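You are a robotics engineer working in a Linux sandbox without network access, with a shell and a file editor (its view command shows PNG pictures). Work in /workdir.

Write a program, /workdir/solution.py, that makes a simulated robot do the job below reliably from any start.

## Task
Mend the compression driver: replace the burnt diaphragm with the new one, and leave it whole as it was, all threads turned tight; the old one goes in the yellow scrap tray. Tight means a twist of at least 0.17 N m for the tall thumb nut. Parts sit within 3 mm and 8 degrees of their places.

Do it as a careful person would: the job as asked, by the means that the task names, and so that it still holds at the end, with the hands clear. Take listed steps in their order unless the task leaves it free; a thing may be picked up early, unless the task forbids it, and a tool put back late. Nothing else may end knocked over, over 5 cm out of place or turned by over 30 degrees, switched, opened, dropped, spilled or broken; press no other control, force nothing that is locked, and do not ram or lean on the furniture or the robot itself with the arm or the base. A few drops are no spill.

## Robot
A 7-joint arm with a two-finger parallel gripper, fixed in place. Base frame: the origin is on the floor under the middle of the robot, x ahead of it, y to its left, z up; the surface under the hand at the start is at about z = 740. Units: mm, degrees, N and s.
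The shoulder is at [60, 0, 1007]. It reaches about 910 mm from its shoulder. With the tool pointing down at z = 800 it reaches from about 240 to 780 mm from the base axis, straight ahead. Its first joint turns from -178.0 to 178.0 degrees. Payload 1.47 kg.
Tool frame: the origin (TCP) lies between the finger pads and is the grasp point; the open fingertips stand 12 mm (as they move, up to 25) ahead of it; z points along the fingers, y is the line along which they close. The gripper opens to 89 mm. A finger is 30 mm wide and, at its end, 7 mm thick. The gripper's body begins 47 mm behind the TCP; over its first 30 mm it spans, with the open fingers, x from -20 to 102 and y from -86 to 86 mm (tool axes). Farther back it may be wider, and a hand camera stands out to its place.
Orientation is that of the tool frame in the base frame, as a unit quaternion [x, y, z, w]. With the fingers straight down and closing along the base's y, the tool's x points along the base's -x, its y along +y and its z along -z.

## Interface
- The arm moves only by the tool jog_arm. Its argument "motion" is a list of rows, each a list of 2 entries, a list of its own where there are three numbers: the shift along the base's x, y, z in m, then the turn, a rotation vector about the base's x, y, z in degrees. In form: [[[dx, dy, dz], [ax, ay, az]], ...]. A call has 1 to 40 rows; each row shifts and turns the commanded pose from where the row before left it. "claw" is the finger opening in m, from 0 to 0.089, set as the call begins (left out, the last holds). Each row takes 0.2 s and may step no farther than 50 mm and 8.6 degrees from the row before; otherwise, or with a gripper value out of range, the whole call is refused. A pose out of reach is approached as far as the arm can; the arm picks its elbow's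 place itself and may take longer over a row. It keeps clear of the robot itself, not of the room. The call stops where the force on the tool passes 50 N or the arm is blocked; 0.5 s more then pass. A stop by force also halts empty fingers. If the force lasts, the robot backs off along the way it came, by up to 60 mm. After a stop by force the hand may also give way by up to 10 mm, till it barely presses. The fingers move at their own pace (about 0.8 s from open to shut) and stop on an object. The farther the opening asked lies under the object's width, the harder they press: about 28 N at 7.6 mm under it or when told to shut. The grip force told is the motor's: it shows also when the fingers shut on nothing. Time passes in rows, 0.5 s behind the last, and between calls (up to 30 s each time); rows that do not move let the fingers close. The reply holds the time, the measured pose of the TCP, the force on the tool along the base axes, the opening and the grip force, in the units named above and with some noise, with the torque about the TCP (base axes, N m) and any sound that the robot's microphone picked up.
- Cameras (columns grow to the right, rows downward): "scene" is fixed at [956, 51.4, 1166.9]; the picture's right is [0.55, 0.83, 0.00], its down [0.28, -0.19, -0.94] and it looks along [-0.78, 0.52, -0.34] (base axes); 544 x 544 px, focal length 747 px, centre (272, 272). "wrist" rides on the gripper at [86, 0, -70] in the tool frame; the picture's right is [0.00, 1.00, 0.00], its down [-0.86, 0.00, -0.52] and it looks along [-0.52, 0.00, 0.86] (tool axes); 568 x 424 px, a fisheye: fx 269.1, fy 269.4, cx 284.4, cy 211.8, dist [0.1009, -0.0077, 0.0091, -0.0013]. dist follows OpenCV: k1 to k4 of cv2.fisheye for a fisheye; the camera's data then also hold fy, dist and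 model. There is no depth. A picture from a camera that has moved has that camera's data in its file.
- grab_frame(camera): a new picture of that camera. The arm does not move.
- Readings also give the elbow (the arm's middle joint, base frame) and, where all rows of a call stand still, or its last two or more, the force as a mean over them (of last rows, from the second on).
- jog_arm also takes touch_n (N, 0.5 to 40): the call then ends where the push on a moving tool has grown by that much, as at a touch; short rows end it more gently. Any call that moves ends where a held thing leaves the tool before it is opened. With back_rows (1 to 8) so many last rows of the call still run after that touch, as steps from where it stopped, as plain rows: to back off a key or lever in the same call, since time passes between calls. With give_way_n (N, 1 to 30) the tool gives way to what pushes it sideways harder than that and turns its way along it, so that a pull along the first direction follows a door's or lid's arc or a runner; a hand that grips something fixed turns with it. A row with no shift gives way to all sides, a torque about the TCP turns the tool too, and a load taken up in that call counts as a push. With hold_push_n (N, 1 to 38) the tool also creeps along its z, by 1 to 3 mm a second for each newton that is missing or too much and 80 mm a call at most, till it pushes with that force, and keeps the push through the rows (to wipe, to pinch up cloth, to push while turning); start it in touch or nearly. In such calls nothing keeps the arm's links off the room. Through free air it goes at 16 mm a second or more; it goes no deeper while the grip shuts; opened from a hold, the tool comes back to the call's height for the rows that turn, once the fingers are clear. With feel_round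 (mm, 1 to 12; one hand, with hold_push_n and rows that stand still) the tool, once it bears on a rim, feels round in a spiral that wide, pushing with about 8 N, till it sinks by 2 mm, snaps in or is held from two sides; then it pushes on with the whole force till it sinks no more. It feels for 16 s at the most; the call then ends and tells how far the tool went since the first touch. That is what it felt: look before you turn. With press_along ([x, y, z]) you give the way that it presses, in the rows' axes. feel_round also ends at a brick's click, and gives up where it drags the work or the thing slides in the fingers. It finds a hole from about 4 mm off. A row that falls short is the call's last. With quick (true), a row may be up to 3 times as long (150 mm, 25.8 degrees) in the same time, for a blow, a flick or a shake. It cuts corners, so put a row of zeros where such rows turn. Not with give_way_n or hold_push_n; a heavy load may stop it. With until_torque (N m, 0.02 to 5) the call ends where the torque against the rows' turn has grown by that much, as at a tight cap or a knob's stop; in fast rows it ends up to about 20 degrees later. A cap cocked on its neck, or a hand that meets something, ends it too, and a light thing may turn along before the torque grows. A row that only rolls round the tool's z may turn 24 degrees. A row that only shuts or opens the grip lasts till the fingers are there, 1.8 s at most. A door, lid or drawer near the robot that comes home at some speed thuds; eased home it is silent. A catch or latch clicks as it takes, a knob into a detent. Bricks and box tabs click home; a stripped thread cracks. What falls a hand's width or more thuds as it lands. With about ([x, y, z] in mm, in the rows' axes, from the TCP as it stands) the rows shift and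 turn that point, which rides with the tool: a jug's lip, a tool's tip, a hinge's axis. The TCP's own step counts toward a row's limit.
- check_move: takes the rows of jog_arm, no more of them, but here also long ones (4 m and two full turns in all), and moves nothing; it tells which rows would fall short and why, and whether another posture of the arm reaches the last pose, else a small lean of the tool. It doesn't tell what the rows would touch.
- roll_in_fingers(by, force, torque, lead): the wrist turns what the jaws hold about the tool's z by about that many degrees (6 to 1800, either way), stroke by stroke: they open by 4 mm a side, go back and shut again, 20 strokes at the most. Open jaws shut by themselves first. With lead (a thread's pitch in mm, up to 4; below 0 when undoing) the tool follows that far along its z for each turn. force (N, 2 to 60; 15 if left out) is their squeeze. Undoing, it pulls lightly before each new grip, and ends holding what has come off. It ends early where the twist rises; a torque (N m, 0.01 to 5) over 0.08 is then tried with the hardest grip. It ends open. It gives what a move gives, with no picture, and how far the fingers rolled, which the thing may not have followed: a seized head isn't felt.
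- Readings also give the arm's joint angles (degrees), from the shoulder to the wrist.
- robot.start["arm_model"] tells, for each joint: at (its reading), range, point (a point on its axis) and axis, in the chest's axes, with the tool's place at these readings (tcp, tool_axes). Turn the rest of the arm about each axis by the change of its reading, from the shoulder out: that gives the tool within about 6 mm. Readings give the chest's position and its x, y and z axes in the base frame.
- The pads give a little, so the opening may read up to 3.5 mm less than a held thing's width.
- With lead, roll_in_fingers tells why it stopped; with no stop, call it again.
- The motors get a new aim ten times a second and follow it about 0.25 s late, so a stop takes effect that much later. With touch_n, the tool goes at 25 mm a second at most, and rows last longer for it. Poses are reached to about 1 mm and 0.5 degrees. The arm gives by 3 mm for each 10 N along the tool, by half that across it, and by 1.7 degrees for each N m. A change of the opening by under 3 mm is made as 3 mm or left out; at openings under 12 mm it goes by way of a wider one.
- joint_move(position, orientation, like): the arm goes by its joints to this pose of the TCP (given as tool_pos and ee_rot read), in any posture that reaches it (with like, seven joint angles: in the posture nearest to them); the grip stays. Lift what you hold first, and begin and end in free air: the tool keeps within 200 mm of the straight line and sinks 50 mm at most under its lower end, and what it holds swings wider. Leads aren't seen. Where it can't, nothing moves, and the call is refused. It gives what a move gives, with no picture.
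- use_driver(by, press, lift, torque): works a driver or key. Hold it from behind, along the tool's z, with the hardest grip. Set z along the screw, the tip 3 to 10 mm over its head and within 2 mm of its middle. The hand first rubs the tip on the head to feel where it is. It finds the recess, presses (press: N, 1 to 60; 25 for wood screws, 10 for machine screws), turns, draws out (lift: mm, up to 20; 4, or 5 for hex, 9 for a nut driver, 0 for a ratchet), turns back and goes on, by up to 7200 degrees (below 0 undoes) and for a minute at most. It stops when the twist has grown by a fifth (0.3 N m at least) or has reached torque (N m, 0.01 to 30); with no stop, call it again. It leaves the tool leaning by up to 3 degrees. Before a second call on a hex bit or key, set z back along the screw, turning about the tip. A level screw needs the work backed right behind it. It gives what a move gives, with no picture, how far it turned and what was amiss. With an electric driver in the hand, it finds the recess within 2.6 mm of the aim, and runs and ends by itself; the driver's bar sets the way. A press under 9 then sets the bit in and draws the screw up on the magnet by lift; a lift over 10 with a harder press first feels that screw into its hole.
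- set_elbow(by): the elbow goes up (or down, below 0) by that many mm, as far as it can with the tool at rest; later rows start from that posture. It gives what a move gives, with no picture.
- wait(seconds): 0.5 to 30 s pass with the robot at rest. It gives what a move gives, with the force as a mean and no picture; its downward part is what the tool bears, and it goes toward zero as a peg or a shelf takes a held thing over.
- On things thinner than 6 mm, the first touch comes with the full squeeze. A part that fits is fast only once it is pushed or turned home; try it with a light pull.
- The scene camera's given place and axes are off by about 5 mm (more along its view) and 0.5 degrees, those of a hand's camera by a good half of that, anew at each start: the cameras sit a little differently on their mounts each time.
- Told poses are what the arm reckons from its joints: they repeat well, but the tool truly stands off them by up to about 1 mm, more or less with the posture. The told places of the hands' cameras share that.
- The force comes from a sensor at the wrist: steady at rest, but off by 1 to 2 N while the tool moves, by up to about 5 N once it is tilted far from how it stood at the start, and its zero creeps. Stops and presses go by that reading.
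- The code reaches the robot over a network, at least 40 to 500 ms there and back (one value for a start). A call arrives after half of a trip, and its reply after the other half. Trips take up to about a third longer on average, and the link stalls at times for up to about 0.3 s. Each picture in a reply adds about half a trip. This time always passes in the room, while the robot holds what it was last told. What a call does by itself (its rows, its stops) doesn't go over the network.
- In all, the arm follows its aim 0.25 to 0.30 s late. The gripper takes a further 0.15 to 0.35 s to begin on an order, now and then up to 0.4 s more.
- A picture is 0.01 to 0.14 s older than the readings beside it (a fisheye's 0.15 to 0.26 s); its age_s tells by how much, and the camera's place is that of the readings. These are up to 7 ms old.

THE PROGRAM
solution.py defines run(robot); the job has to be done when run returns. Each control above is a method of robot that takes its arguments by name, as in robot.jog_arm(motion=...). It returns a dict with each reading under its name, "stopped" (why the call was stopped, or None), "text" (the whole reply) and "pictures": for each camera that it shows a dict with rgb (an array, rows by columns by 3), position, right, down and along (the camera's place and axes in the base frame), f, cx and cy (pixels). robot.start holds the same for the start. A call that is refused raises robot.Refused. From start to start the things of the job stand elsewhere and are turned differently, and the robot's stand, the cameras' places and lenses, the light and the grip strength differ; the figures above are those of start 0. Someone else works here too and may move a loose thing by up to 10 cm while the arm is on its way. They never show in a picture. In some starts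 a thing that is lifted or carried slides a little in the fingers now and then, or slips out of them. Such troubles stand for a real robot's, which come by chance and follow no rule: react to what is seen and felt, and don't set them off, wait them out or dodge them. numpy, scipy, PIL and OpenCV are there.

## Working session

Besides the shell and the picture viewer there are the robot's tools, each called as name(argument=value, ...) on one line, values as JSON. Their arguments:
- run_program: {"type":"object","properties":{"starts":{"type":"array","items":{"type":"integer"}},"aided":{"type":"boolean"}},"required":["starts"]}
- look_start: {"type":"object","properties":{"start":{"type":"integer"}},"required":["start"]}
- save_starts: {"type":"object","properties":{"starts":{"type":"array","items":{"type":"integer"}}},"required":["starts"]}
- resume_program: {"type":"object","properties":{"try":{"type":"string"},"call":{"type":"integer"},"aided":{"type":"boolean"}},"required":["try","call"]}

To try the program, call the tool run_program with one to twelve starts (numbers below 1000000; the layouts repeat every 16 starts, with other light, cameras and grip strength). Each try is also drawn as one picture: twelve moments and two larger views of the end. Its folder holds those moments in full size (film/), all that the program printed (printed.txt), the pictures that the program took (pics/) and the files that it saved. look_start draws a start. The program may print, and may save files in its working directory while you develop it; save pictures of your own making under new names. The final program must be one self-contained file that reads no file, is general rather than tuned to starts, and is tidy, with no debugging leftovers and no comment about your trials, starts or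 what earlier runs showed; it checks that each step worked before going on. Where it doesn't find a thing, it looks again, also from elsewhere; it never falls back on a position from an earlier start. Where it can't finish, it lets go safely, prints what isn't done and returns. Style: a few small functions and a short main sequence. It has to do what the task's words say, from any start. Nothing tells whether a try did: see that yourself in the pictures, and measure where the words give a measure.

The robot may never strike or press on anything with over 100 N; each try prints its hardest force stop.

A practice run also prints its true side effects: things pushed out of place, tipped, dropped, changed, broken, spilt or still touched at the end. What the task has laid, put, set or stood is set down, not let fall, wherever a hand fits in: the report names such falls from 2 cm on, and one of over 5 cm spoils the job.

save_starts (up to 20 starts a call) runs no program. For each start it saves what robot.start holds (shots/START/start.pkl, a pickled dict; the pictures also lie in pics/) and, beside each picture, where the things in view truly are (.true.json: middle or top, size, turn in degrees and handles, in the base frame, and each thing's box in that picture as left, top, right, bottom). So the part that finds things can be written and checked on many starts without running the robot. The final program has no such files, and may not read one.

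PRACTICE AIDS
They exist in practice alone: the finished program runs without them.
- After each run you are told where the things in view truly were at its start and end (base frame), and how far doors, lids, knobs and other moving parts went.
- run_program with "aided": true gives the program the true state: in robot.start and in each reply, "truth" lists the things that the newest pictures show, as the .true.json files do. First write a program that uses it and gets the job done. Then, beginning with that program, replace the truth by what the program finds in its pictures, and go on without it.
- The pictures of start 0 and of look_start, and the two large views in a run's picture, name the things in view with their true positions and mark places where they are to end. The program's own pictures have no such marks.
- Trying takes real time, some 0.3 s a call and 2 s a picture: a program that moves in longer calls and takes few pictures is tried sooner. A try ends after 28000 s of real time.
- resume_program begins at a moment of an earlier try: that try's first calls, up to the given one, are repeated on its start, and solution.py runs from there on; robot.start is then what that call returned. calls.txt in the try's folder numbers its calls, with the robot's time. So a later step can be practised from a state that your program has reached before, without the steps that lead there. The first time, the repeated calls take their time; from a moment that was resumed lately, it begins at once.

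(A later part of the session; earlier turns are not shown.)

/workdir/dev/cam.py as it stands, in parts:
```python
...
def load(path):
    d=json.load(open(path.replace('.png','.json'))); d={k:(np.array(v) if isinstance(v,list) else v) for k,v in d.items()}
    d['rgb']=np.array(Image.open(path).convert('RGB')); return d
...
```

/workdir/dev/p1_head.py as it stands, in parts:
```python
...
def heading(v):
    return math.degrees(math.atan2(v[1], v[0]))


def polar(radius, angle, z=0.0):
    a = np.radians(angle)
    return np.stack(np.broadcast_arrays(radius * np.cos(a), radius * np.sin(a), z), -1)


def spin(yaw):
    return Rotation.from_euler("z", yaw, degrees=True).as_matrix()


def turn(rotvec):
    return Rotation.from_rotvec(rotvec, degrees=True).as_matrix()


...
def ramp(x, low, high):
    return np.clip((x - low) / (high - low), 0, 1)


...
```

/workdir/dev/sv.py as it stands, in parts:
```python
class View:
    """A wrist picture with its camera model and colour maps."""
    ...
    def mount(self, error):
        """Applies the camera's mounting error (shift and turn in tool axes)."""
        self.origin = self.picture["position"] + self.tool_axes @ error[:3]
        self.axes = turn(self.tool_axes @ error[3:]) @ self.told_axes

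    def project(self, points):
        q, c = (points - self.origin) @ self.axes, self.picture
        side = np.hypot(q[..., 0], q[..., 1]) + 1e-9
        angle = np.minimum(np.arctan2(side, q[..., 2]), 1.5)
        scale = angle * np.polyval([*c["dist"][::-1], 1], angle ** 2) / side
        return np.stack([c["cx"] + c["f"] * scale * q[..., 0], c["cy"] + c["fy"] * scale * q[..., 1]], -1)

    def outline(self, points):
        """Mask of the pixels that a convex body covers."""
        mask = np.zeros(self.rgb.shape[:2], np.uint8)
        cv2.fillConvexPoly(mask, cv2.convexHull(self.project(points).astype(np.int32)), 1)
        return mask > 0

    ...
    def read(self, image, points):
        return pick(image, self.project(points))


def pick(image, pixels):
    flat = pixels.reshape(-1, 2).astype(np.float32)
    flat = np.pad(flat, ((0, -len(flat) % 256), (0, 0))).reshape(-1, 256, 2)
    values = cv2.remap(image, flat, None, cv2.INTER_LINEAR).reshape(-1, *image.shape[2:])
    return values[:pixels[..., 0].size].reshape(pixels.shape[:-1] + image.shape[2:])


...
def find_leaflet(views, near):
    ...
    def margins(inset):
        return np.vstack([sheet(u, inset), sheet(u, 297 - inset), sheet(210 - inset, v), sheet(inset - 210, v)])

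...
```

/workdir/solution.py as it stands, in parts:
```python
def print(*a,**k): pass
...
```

View /workdir/pics/a.png

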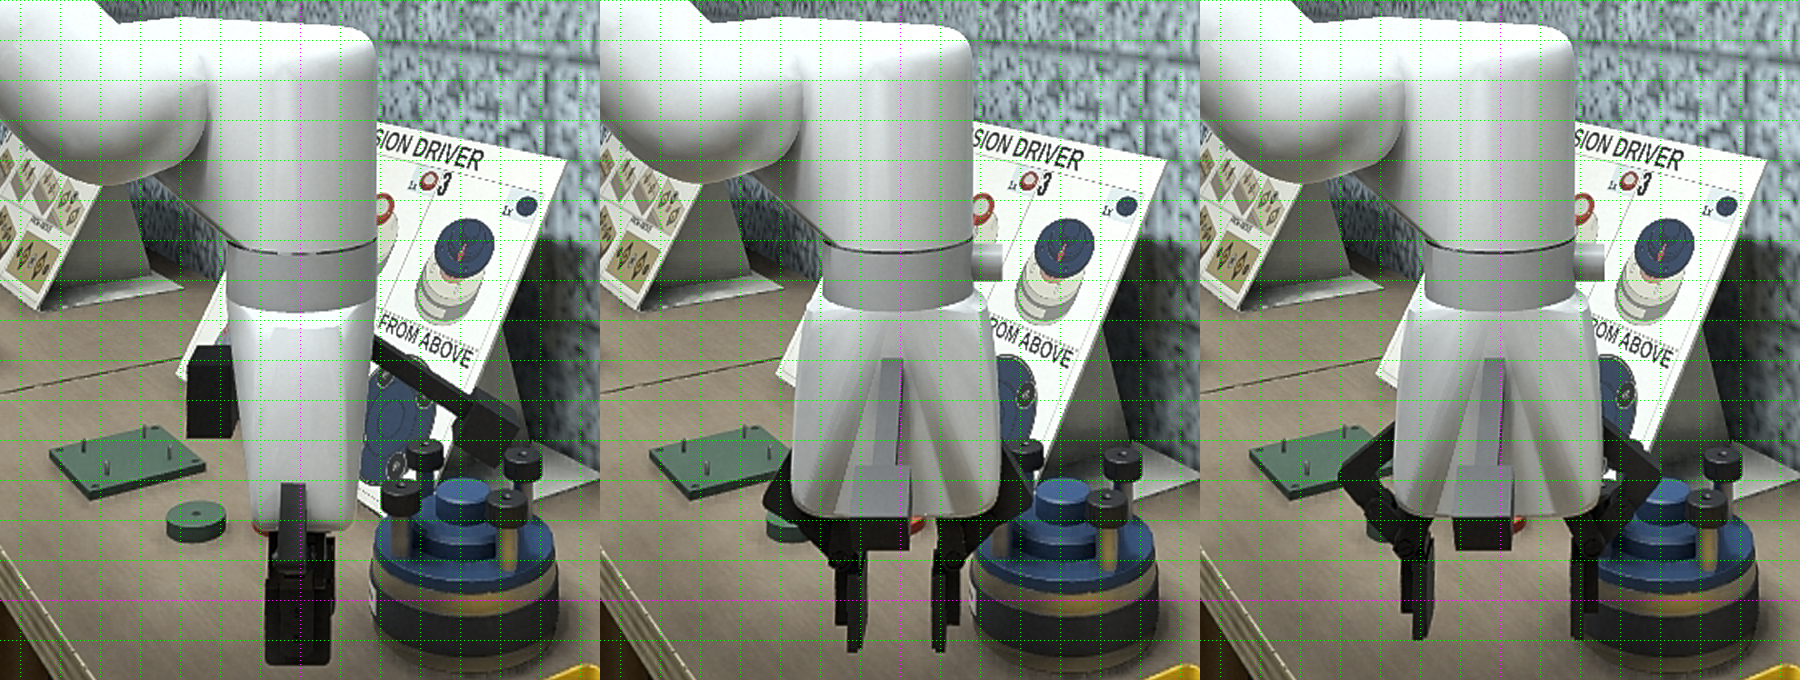

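```bash
cd /workdir
cat > dev/ef.py <<'EOF'
def frame(pose):
    """Axes of a part from its pose: x, y, z, lean about x and y, heading."""
    return turn([pose[3], pose[4], 0]) @ spin(pose[5])


def visible_rims(circles, eye):
    """Points on a part's circular edges, with their tangents, as far as the eye sees them."""
    points, tangents, owners = [], [], []
    for index, (middle, radius, part) in enumerate(circles):
        angles = np.linspace(0, 360, int(np.clip(4 * radius, 16, 90)), endpoint=False)
        outward = polar(1, angles)
        rim = middle + radius * outward
        facing = np.sum(outward * (eye - rim), 1) > 0
        keep = {"all": angles >= 0, "near": facing, "far": ~facing}[part]
        points.append(rim[keep]), tangents.append(polar(1, angles + 90)[keep]), owners.append(np.full(keep.sum(), index))
    return np.vstack(points), np.vstack(tangents), np.concatenate(owners)


def match_edges(view, circles, pose, reach):
    """For each model point, the nearest strong edge across the model's outline."""
    axes = frame(pose)
    points, tangents, owners = visible_rims(circles, (view.origin - pose[:3]) @ axes)
    pixels = view.project(pose[:3] + points @ axes.T)
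    along = view.project(pose[:3] + (points + 0.1 * tangents) @ axes.T) - pixels
    normals = along[:, ::-1] * [1, -1] / np.linalg.norm(along, axis=1, keepdims=True)
    steps = np.arange(-reach - 1, reach + 1.01, 0.5)
    line = pixels[:, None] + steps[:, None] * normals[:, None]
    profile = sum(pick(view.rgb, line + s * normals[:, None, ::-1] * [1, -1]) for s in (-0.8, 0, 0.8)) / 3
    profile = np.sqrt(profile + 4)
    slope = np.linalg.norm(profile[:, 2:] - profile[:, :-2], axis=2)
    peak = (slope[:, 1:-1] >= slope[:, 2:]) & (slope[:, 1:-1] >= slope[:, :-2])
    best = (slope[:, 1:-1] * peak * np.exp(-0.5 * (steps[2:-2] / reach) ** 2)).argmax(1)
    before, top, after = (slope[np.arange(len(best)), best + k] for k in range(3))
    shift = steps[best + 2] + 0.25 * (after - before) / np.maximum(2 * top - before - after, 1e-6)
    shown = pick(view.free, line).min(1) > 0.9
    weights = ramp(top, 0.25, 1.0) * peak.any(1)
    return points[shown], normals[shown], (pixels + shift[:, None] * normals)[shown], weights[shown], owners[shown]


def fit_part(views, circles, pose, spread, mount=None, reaches=(8, 5, 3, 2)):
    """Fits a part's pose (and, if given, the camera's mounting error) to its edges."""
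    start = np.r_[pose, [] if mount is None else mount]
    spread = np.r_[spread, [] if mount is None else [3, 3, 0.01, 0.3, 0.3, 0.3]]
    x = start.copy()

    def misses(x, matches):
        result = []
        for view, (points, normals, targets, weights, _) in zip(views, matches):
            if mount is not None:
                view.mount(x[6:])
            result.append(np.sum((view.project(x[:3] + points @ frame(x).T) - targets) * normals, 1))
        return np.concatenate(result)

    for reach in reaches:
        matches = [match_edges(view, circles, x[:6], reach) for view in views]
        weights, soft = np.concatenate([m[3] for m in matches]), reach / 5

        def cost(x):
            miss = misses(x, matches)
            return np.r_[np.sqrt(weights) * miss / (1 + (miss / soft) ** 2) ** 0.4, (x - start) / spread]
        x = least_squares(cost, x, x_scale=np.minimum(spread, 1), method="lm", max_nfev=150).x
    miss = misses(x, matches)
    fit_part.debug = (matches, miss)
    return x, float(np.mean((abs(miss) < 0.7) * (weights > 0.2))) if len(miss) else 0.0
EOF
sed -i 's/^LEAN=.*/LEAN=(0.5,0.866)/; s/297 - inset/305 - inset/' dev/sv.py
cat > dev/util.py <<'EOF'
import pickle
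np.set_printoptions(precision=2,suppress=True,linewidth=200)
def pk(f):
    r,st=pickle.load(open(f,'rb')); return View(r['pictures']['wrist'],np.array(st['tool_pos']),Rotation.from_quat(st['ee_rot']).as_matrix(),st['finger_gap'])
def draw(views,circles,pose,out,sc=3,half=130,cols=3,dots=True):
    ims=[]
    for v in views:
        A=frame(pose); P,_,_=visible_rims(circles,(v.origin-pose[:3])@A); uv=v.project(pose[:3]+P@A.T); c=(uv.min(0)+uv.max(0))/2
        M=np.array([[sc,0,sc*(half-c[0])],[0,sc,sc*(half-c[1])]]); im=cv2.warpAffine((255*(v.rgb/255)**.75).astype(np.uint8),M,(2*half*sc,2*half*sc),flags=cv2.INTER_CUBIC)
        if dots:
            for q in uv@M[:,:2].T+M[:,2]: cv2.circle(im,(int(q[0]*16),int(q[1]*16)),10,(0,255,0),-1,shift=4)
        ims.append(im)
    while len(ims)%cols: ims.append(0*ims[0])
    cv2.imwrite(out,np.vstack([np.hstack(ims[i:i+cols]) for i in range(0,len(ims),cols)])[...,::-1])
def report(circles):
    m,miss=fit_part.debug; o=np.concatenate([k[4] for k in m]); w=np.concatenate([k[3] for k in m])
    for i,c in enumerate(circles):
        k=(o==i)&(w>.2); print(i,np.round(c[0],1),c[1],c[2],'n',(o==i).sum(),k.sum(),'med %.2f mad %.2f'%(np.median(miss[k]),np.median(abs(miss[k]-np.median(miss[k])))) if k.any() else '')
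EOF
cat > dev/t3.py <<'EOF'
import sys,glob,time
for f in('p1_head','sv','ef','util'): exec(open(f'dev/{f}.py').read())
V=[pk(f'runs/009_start0/d{y}.pkl') for y in(-70,-10,50,110,170)]
C=[]
for a in (45,135,225,315): C+=[(polar(46.67,a,100),12.5,'all'),(polar(46.67,a,100),3.0,'all'),(polar(46.67,a,86),12.5,'near')]
C+=[(UP*87,18,'all'),(UP*58,56.5,'all'),(UP*72,32,'all')]
t=time.time()
x,q=fit_part(V,C,np.array([332,519,740,0,0,-48.]),[10,10,5,.01,.01,5],np.zeros(6),reaches=(10,6,4,3,2,2)); print(x,q,time.time()-t); report(C)
draw(V[::2],C,x[:6],'pics/a.png',sc=2,half=150)
for sub in ([0,2,4],[0,1,2],[1,3],[0,1]):
    W=[V[i] for i in sub]
    for w in W: w.mount(np.zeros(6))
    print(sub,*fit_part(W,C,np.array([332,519,740,0,0,-48.]),[10,10,5,.01,.01,5],np.zeros(6),reaches=(10,6,4,3,2,2)))
EOF
python3 dev/t3.py
```

```text
[331.08 518.94 740.59  -0.    -0.   -48.45  -2.66  -0.13   0.    -0.05   0.24   0.01] 0.5028456645463676 2.257462978363037
0 [ 33.  33. 100.] 12.5 all n 250 249 med -0.13 mad 0.48
1 [ 33.  33. 100.] 3.0 all n 80 80 med 0.05 mad 0.65
2 [33. 33. 86.] 12.5 near n 96 94 med -0.74 mad 0.54
3 [-33.  33. 100.] 12.5 all n 250 246 med -0.12 mad 0.40
4 [-33.  33. 100.] 3.0 all n 80 80 med -0.83 mad 0.47
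5 [-33.  33.  86.] 12.5 near n 105 102 med -0.56 mad 0.44
6 [-33. -33. 100.] 12.5 all n 250 249 med -0.26 mad 0.48
7 [-33. -33. 100.] 3.0 all n 80 80 med -0.32 mad 1.05
8 [-33. -33.  86.] 12.5 near n 98 97 med -0.90 mad 0.29
9 [ 33. -33. 100.] 12.5 all n 250 250 med -0.34 mad 0.30
10 [ 33. -33. 100.] 3.0 all n 80 80 med -0.13 mad 0.83
11 [ 33. -33.  86.] 12.5 near n 108 107 med -0.92 mad 0.36
12 [ 0.  0. 87.] 18 all n 360 340 med -0.15 mad 0.42
13 [ 0.  0. 58.] 56.5 all n 450 372 med 0.20 mad 0.28
14 [ 0.  0. 72.] 32 all n 450 347 med 1.59 mad 0.26
[0, 2, 4] [331.05 518.93 740.47  -0.    -0.   -48.43  -2.66  -0.19   0.    -0.09   0.23   0.01] 0.49498327759197325
[0, 1, 2] [331.09 518.96 740.64   0.     0.   -48.51  -2.41  -0.27   0.    -0.11   0.15  -0.  ] 0.4947075208913649
[1, 3] [331.13 518.93 740.86  -0.     0.   -48.46  -2.39   0.04   0.     0.03   0.14  -0.  ] 0.5238893545683152
[0, 1] [331.06 518.78 740.45   0.     0.   -48.51  -2.2   -0.03   0.    -0.06   0.14  -0.  ] 0.4882747068676717
```

View /workdir/pics/a.png

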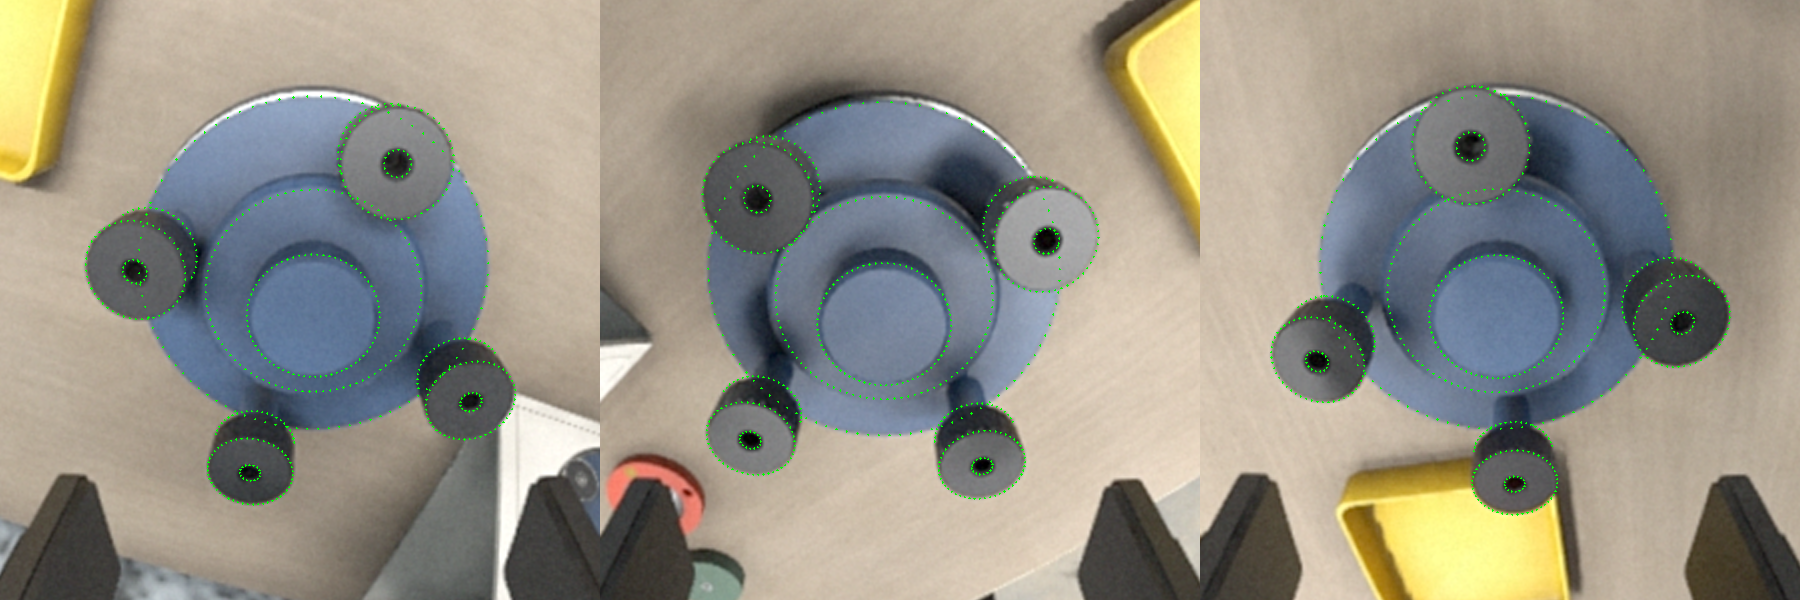

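```bash
cd /workdir; cat >> dev/util.py <<'EOF'
def fit_dims(views,make,dims,pose,spread,mount,free_mount=True,per_view=0.0,reaches=(5,3,2,2)):
    """make(dims)->circles"""
    names=list(dims); n=len(names); nv=len(views)
    x0=np.r_[pose,mount,[dims[k] for k in names],np.zeros(3*nv)]; sp=np.r_[spread,[3,3,.01,.3,.3,.3] if free_mount else [1e-3]*6,[2.]*n,[per_view+1e-3]*(3*nv)]; x=x0.copy()
    for reach in reaches:
        C=make(dict(zip(names,x[12:]))); M=[]
        for i,v in enumerate(views):
            v.mount(x[6:12]); v.origin=v.origin+x[12+n+3*i:][:3]
            P,N,T,W,O=match_edges(v,C,x[:6],reach); mid=np.array([c[0] for c in C],float)[O]; rad=np.array([c[1] for c in C])[O]
            M.append(((P-mid)/rad[:,None],N,T,W,O))
        w=np.concatenate([m[3] for m in M])
        def miss(x):
            C=make(dict(zip(names,x[12:]))); mid=np.array([c[0] for c in C],float); rad=np.array([c[1] for c in C]); r=[]
            for i,(v,(U,N,T,W,O)) in enumerate(zip(views,M)):
                v.mount(x[6:12]); v.origin=v.origin+x[12+n+3*i:][:3]
                r.append(np.sum((v.project(x[:3]+(mid[O]+U*rad[O,None])@frame(x).T)-T)*N,1))
            return np.concatenate(r)
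        def cost(x):
            m=miss(x); return np.r_[np.sqrt(w)*m/(1+(m*5/reach)**2)**.4,(x-x0)/sp]
        x=least_squares(cost,x,method='lm',x_scale=np.minimum(sp,1),max_nfev=1500).x
    m=miss(x); fit_part.debug=(M,m); d=dict(zip(names,np.round(x[12:12+n],2).tolist()))
    print('pose',x[:6],'mount',x[6:12],d,'mad %.2f'%np.median(abs(m)),x[12+n:].reshape(-1,3) if per_view else '')
    return x,d
EOF
cat > dev/t3.py <<'EOF'
import sys,glob,time
for f in('p1_head','sv','ef','util'): exec(open(f'dev/{f}.py').read())
V=[pk(f'runs/009_start0/d{y}.pkl') for y in(-70,-10,50,110,170)]
def make(d):
    C=[]
    for a in (45,135,225,315): C+=[(polar(d['R'],a,100),d['r'],'all'),(polar(d['R'],a,100),d['bore'],'all'),(polar(d['R'],a,d['under']),d['r'],'near')]
    return C+[(UP*d['kz'],d['kr'],'all'),(UP*d['fz'],d['fr'],'all'),(UP*d['tz'],d['tr'],'all')]
D=dict(R=46.67,r=12.5,bore=3,under=87,kz=87,kr=18,fz=58,fr=56.5,tz=72,tr=33)
for pv in (0,.5):
    x,d=fit_dims(V,make,D,[331,519,740.5,0,0,-48.4],[10,10,5,.01,.01,5],[-2.6,0,0,0,.2,0],per_view=pv)
mount=x[6:12]
P=[pk(f'runs/009_start0/p{y}.pkl') for y in(210,10,-50)]
def mp(d): return [(np.array([sx*d['s'],sy*d['s'],8]),d['r'],'all') for sx in(-1,1) for sy in (-1,1)]
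x,d=fit_dims(P,mp,dict(s=43.5,r=3.7),[-21,431,740,0,0,0],[10,10,5,.01,.01,5],mount,free_mount=False,reaches=(10,8,5,3,2))
C=mp(d)+[(np.array([sx*28,sy*28,z]),1.7,'all') for sx in(-1,1) for sy in (-1,1) for z in (8,20)]
draw(P,C,x[:6],'pics/a.png',sc=3,half=105)
EOF
python3 dev/t3.py
```

```text
pose [331.09 518.98 741.25  -0.    -0.   -48.42] mount [-3.01 -0.22  0.   -0.09  0.22  0.01] {'R': 46.22, 'r': 12.42, 'bore': 2.45, 'under': 87.94, 'kz': 85.57, 'kr': 17.57, 'fz': 56.63, 'fr': 57.4, 'tz': 73.23, 'tr': 32.72} mad 0.37 
pose [331.11 519.   741.49  -0.    -0.   -48.41] mount [-3.07 -0.25  0.   -0.1   0.2   0.  ] {'R': 46.17, 'r': 12.38, 'bore': 2.46, 'under': 87.89, 'kz': 86.15, 'kr': 17.68, 'fz': 56.73, 'fr': 57.31, 'tz': 73.33, 'tr': 32.66} mad 0.35 [[-0.05 -0.03  0.07]
 [ 0.18  0.03  0.15]
 [-0.15 -0.1  -0.24]
 [-0.05  0.02 -0.14]
 [ 0.07  0.08  0.15]]
pose [-23.53 432.84 738.42   0.    -0.    -0.25] mount [-3.07 -0.25  0.   -0.1   0.2   0.  ] {'s': 45.93, 'r': 1.84} mad 0.73 
```

View /workdir/pics/a.png

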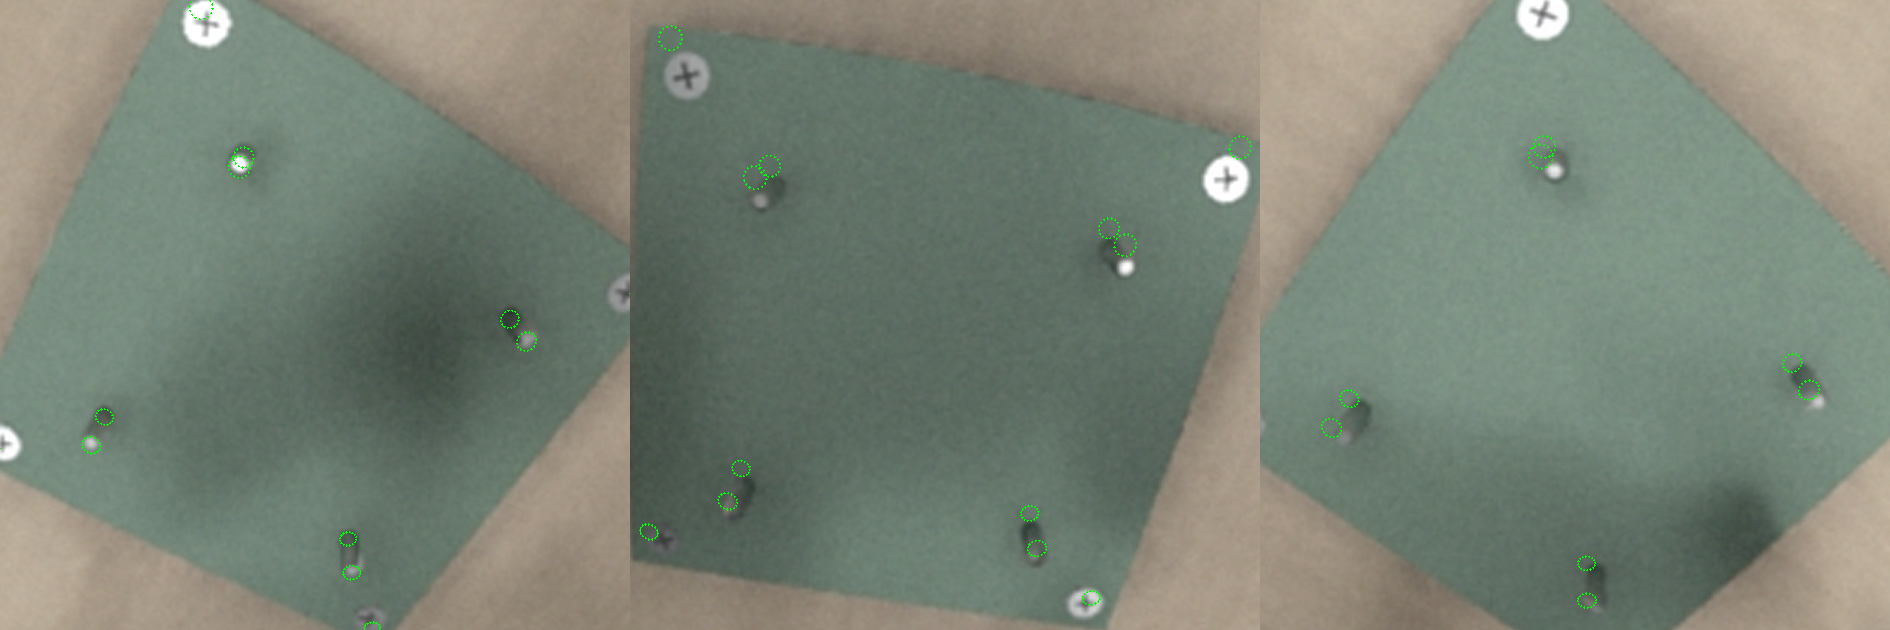

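```bash
cd /workdir; python3 - <<'EOF'
import json,numpy as np
R=[];Z=[]
for s in range(16):
    T=json.load(open(f'shots/{s}/pics/000_scene.true.json'))['things']
    N=np.array([t['centre'][:2] for t in T if t['name']=='tall thumb nut'])
    if len(N)==4: R.append(np.linalg.norm(N-N.mean(0),axis=1).mean())
print(np.mean(R),np.std(R)/4)
EOF
cat > dev/t3.py <<'EOF'
import sys,glob,time
for f in('p1_head','sv','ef','util'): exec(open(f'dev/{f}.py').read())
V=[pk(f'runs/009_start0/d{y}.pkl') for y in(-70,-10,50,110,170)]
c0=dict(V[0].picture)
def make(d):
    C=[]
    for v in V:
        v.picture['f']=c0['f']+d['df']*2; v.picture['fy']=c0['fy']+d['df']*2+d['dfy']; v.picture['cx']=c0['cx']+d['dcx'];v.picture['cy']=c0['cy']+d['dcy']; v.picture['dist']=c0['dist']+[d['k']/100,0,0,0]
    for a in (45,135,225,315): C+=[(polar(46.67,a,100),d['r'],'far'),(polar(46.67,a,d['tn']),d['r'],'near'),(polar(46.67,a,d['bz']),d['bore'],'all'),(polar(46.67,a,d['under']),d['r'],'near')]
    return C+[(UP*d['kz'],d['kr'],'all'),(UP*d['fz'],d['fr'],'far'),(UP*d['tz'],d['tr'],'all')]
D=dict(r=12.5,tn=100,bz=100,bore=2.5,under=88,kz=87,kr=18,fz=58,fr=56.5,tz=73,tr=33,df=0,dfy=0,dcx=0,dcy=0,k=0)
x,d=fit_dims(V,make,D,[331,519,740.5,0,0,-48.4],[10,10,5,.01,.01,5],[-2.6,0,0,0,.2,0]); C=make(d); report(C)
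M,miss=fit_part.debug; k=0; ims=[]
for v,(U,N,T,W,O) in zip(V,M):
    m=miss[k:k+len(T)]; k+=len(T); im=cv2.resize(v.rgb.astype(np.uint8)[20:300,130:440],None,fx=3,fy=3,interpolation=cv2.INTER_CUBIC)
    for t,n,e,w in zip(T,N,m,W):
        p=(t-[130,20]+.33)*3
        if w>.2: cv2.line(im,tuple(p.astype(int)),tuple((p-n*e*15).astype(int)),(0,255,0))
    ims.append(im)
cv2.imwrite('pics/a.png',np.hstack(ims[1:4:2])[...,::-1])
EOF
python3 dev/t3.py | cut -c1-330 | sed -n '1,5p;18,20p'
```

```text
46.64141296421978 0.030981870771154617
pose [331.09 518.98 740.26  -0.    -0.   -48.39] mount [-1.8  -0.35  0.   -0.04  0.14  0.01] {'r': 12.49, 'tn': 100.98, 'bz': 99.57, 'bore': 2.47, 'under': 87.63, 'kz': 85.31, 'kr': 17.78, 'fz': 57.58, 'fr': 57.23, 'tz': 73.09, 'tr': 33.01, 'df': -0.15, 'dfy': 0.56, 'dcx': -0.46, 'dcy': -0.64, 'k': 1.76} mad 0.35 
0 [ 33.  33. 100.] 12.49 far n 149 148 med 0.09 mad 0.27
1 [ 33.  33. 101.] 12.49 near n 96 96 med -0.11 mad 0.53
2 [33.  33.  99.6] 2.47 all n 80 80 med 0.21 mad 0.51
3 [33.  33.  87.6] 12.49 near n 96 93 med -0.03 mad 0.29
16 [ 0.   0.  85.3] 17.78 all n 355 342 med 0.00 mad 0.46
17 [ 0.   0.  57.6] 57.23 far n 409 335 med 0.01 mad 0.36
18 [ 0.   0.  73.1] 33.01 all n 450 383 med 0.02 mad 0.30
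```

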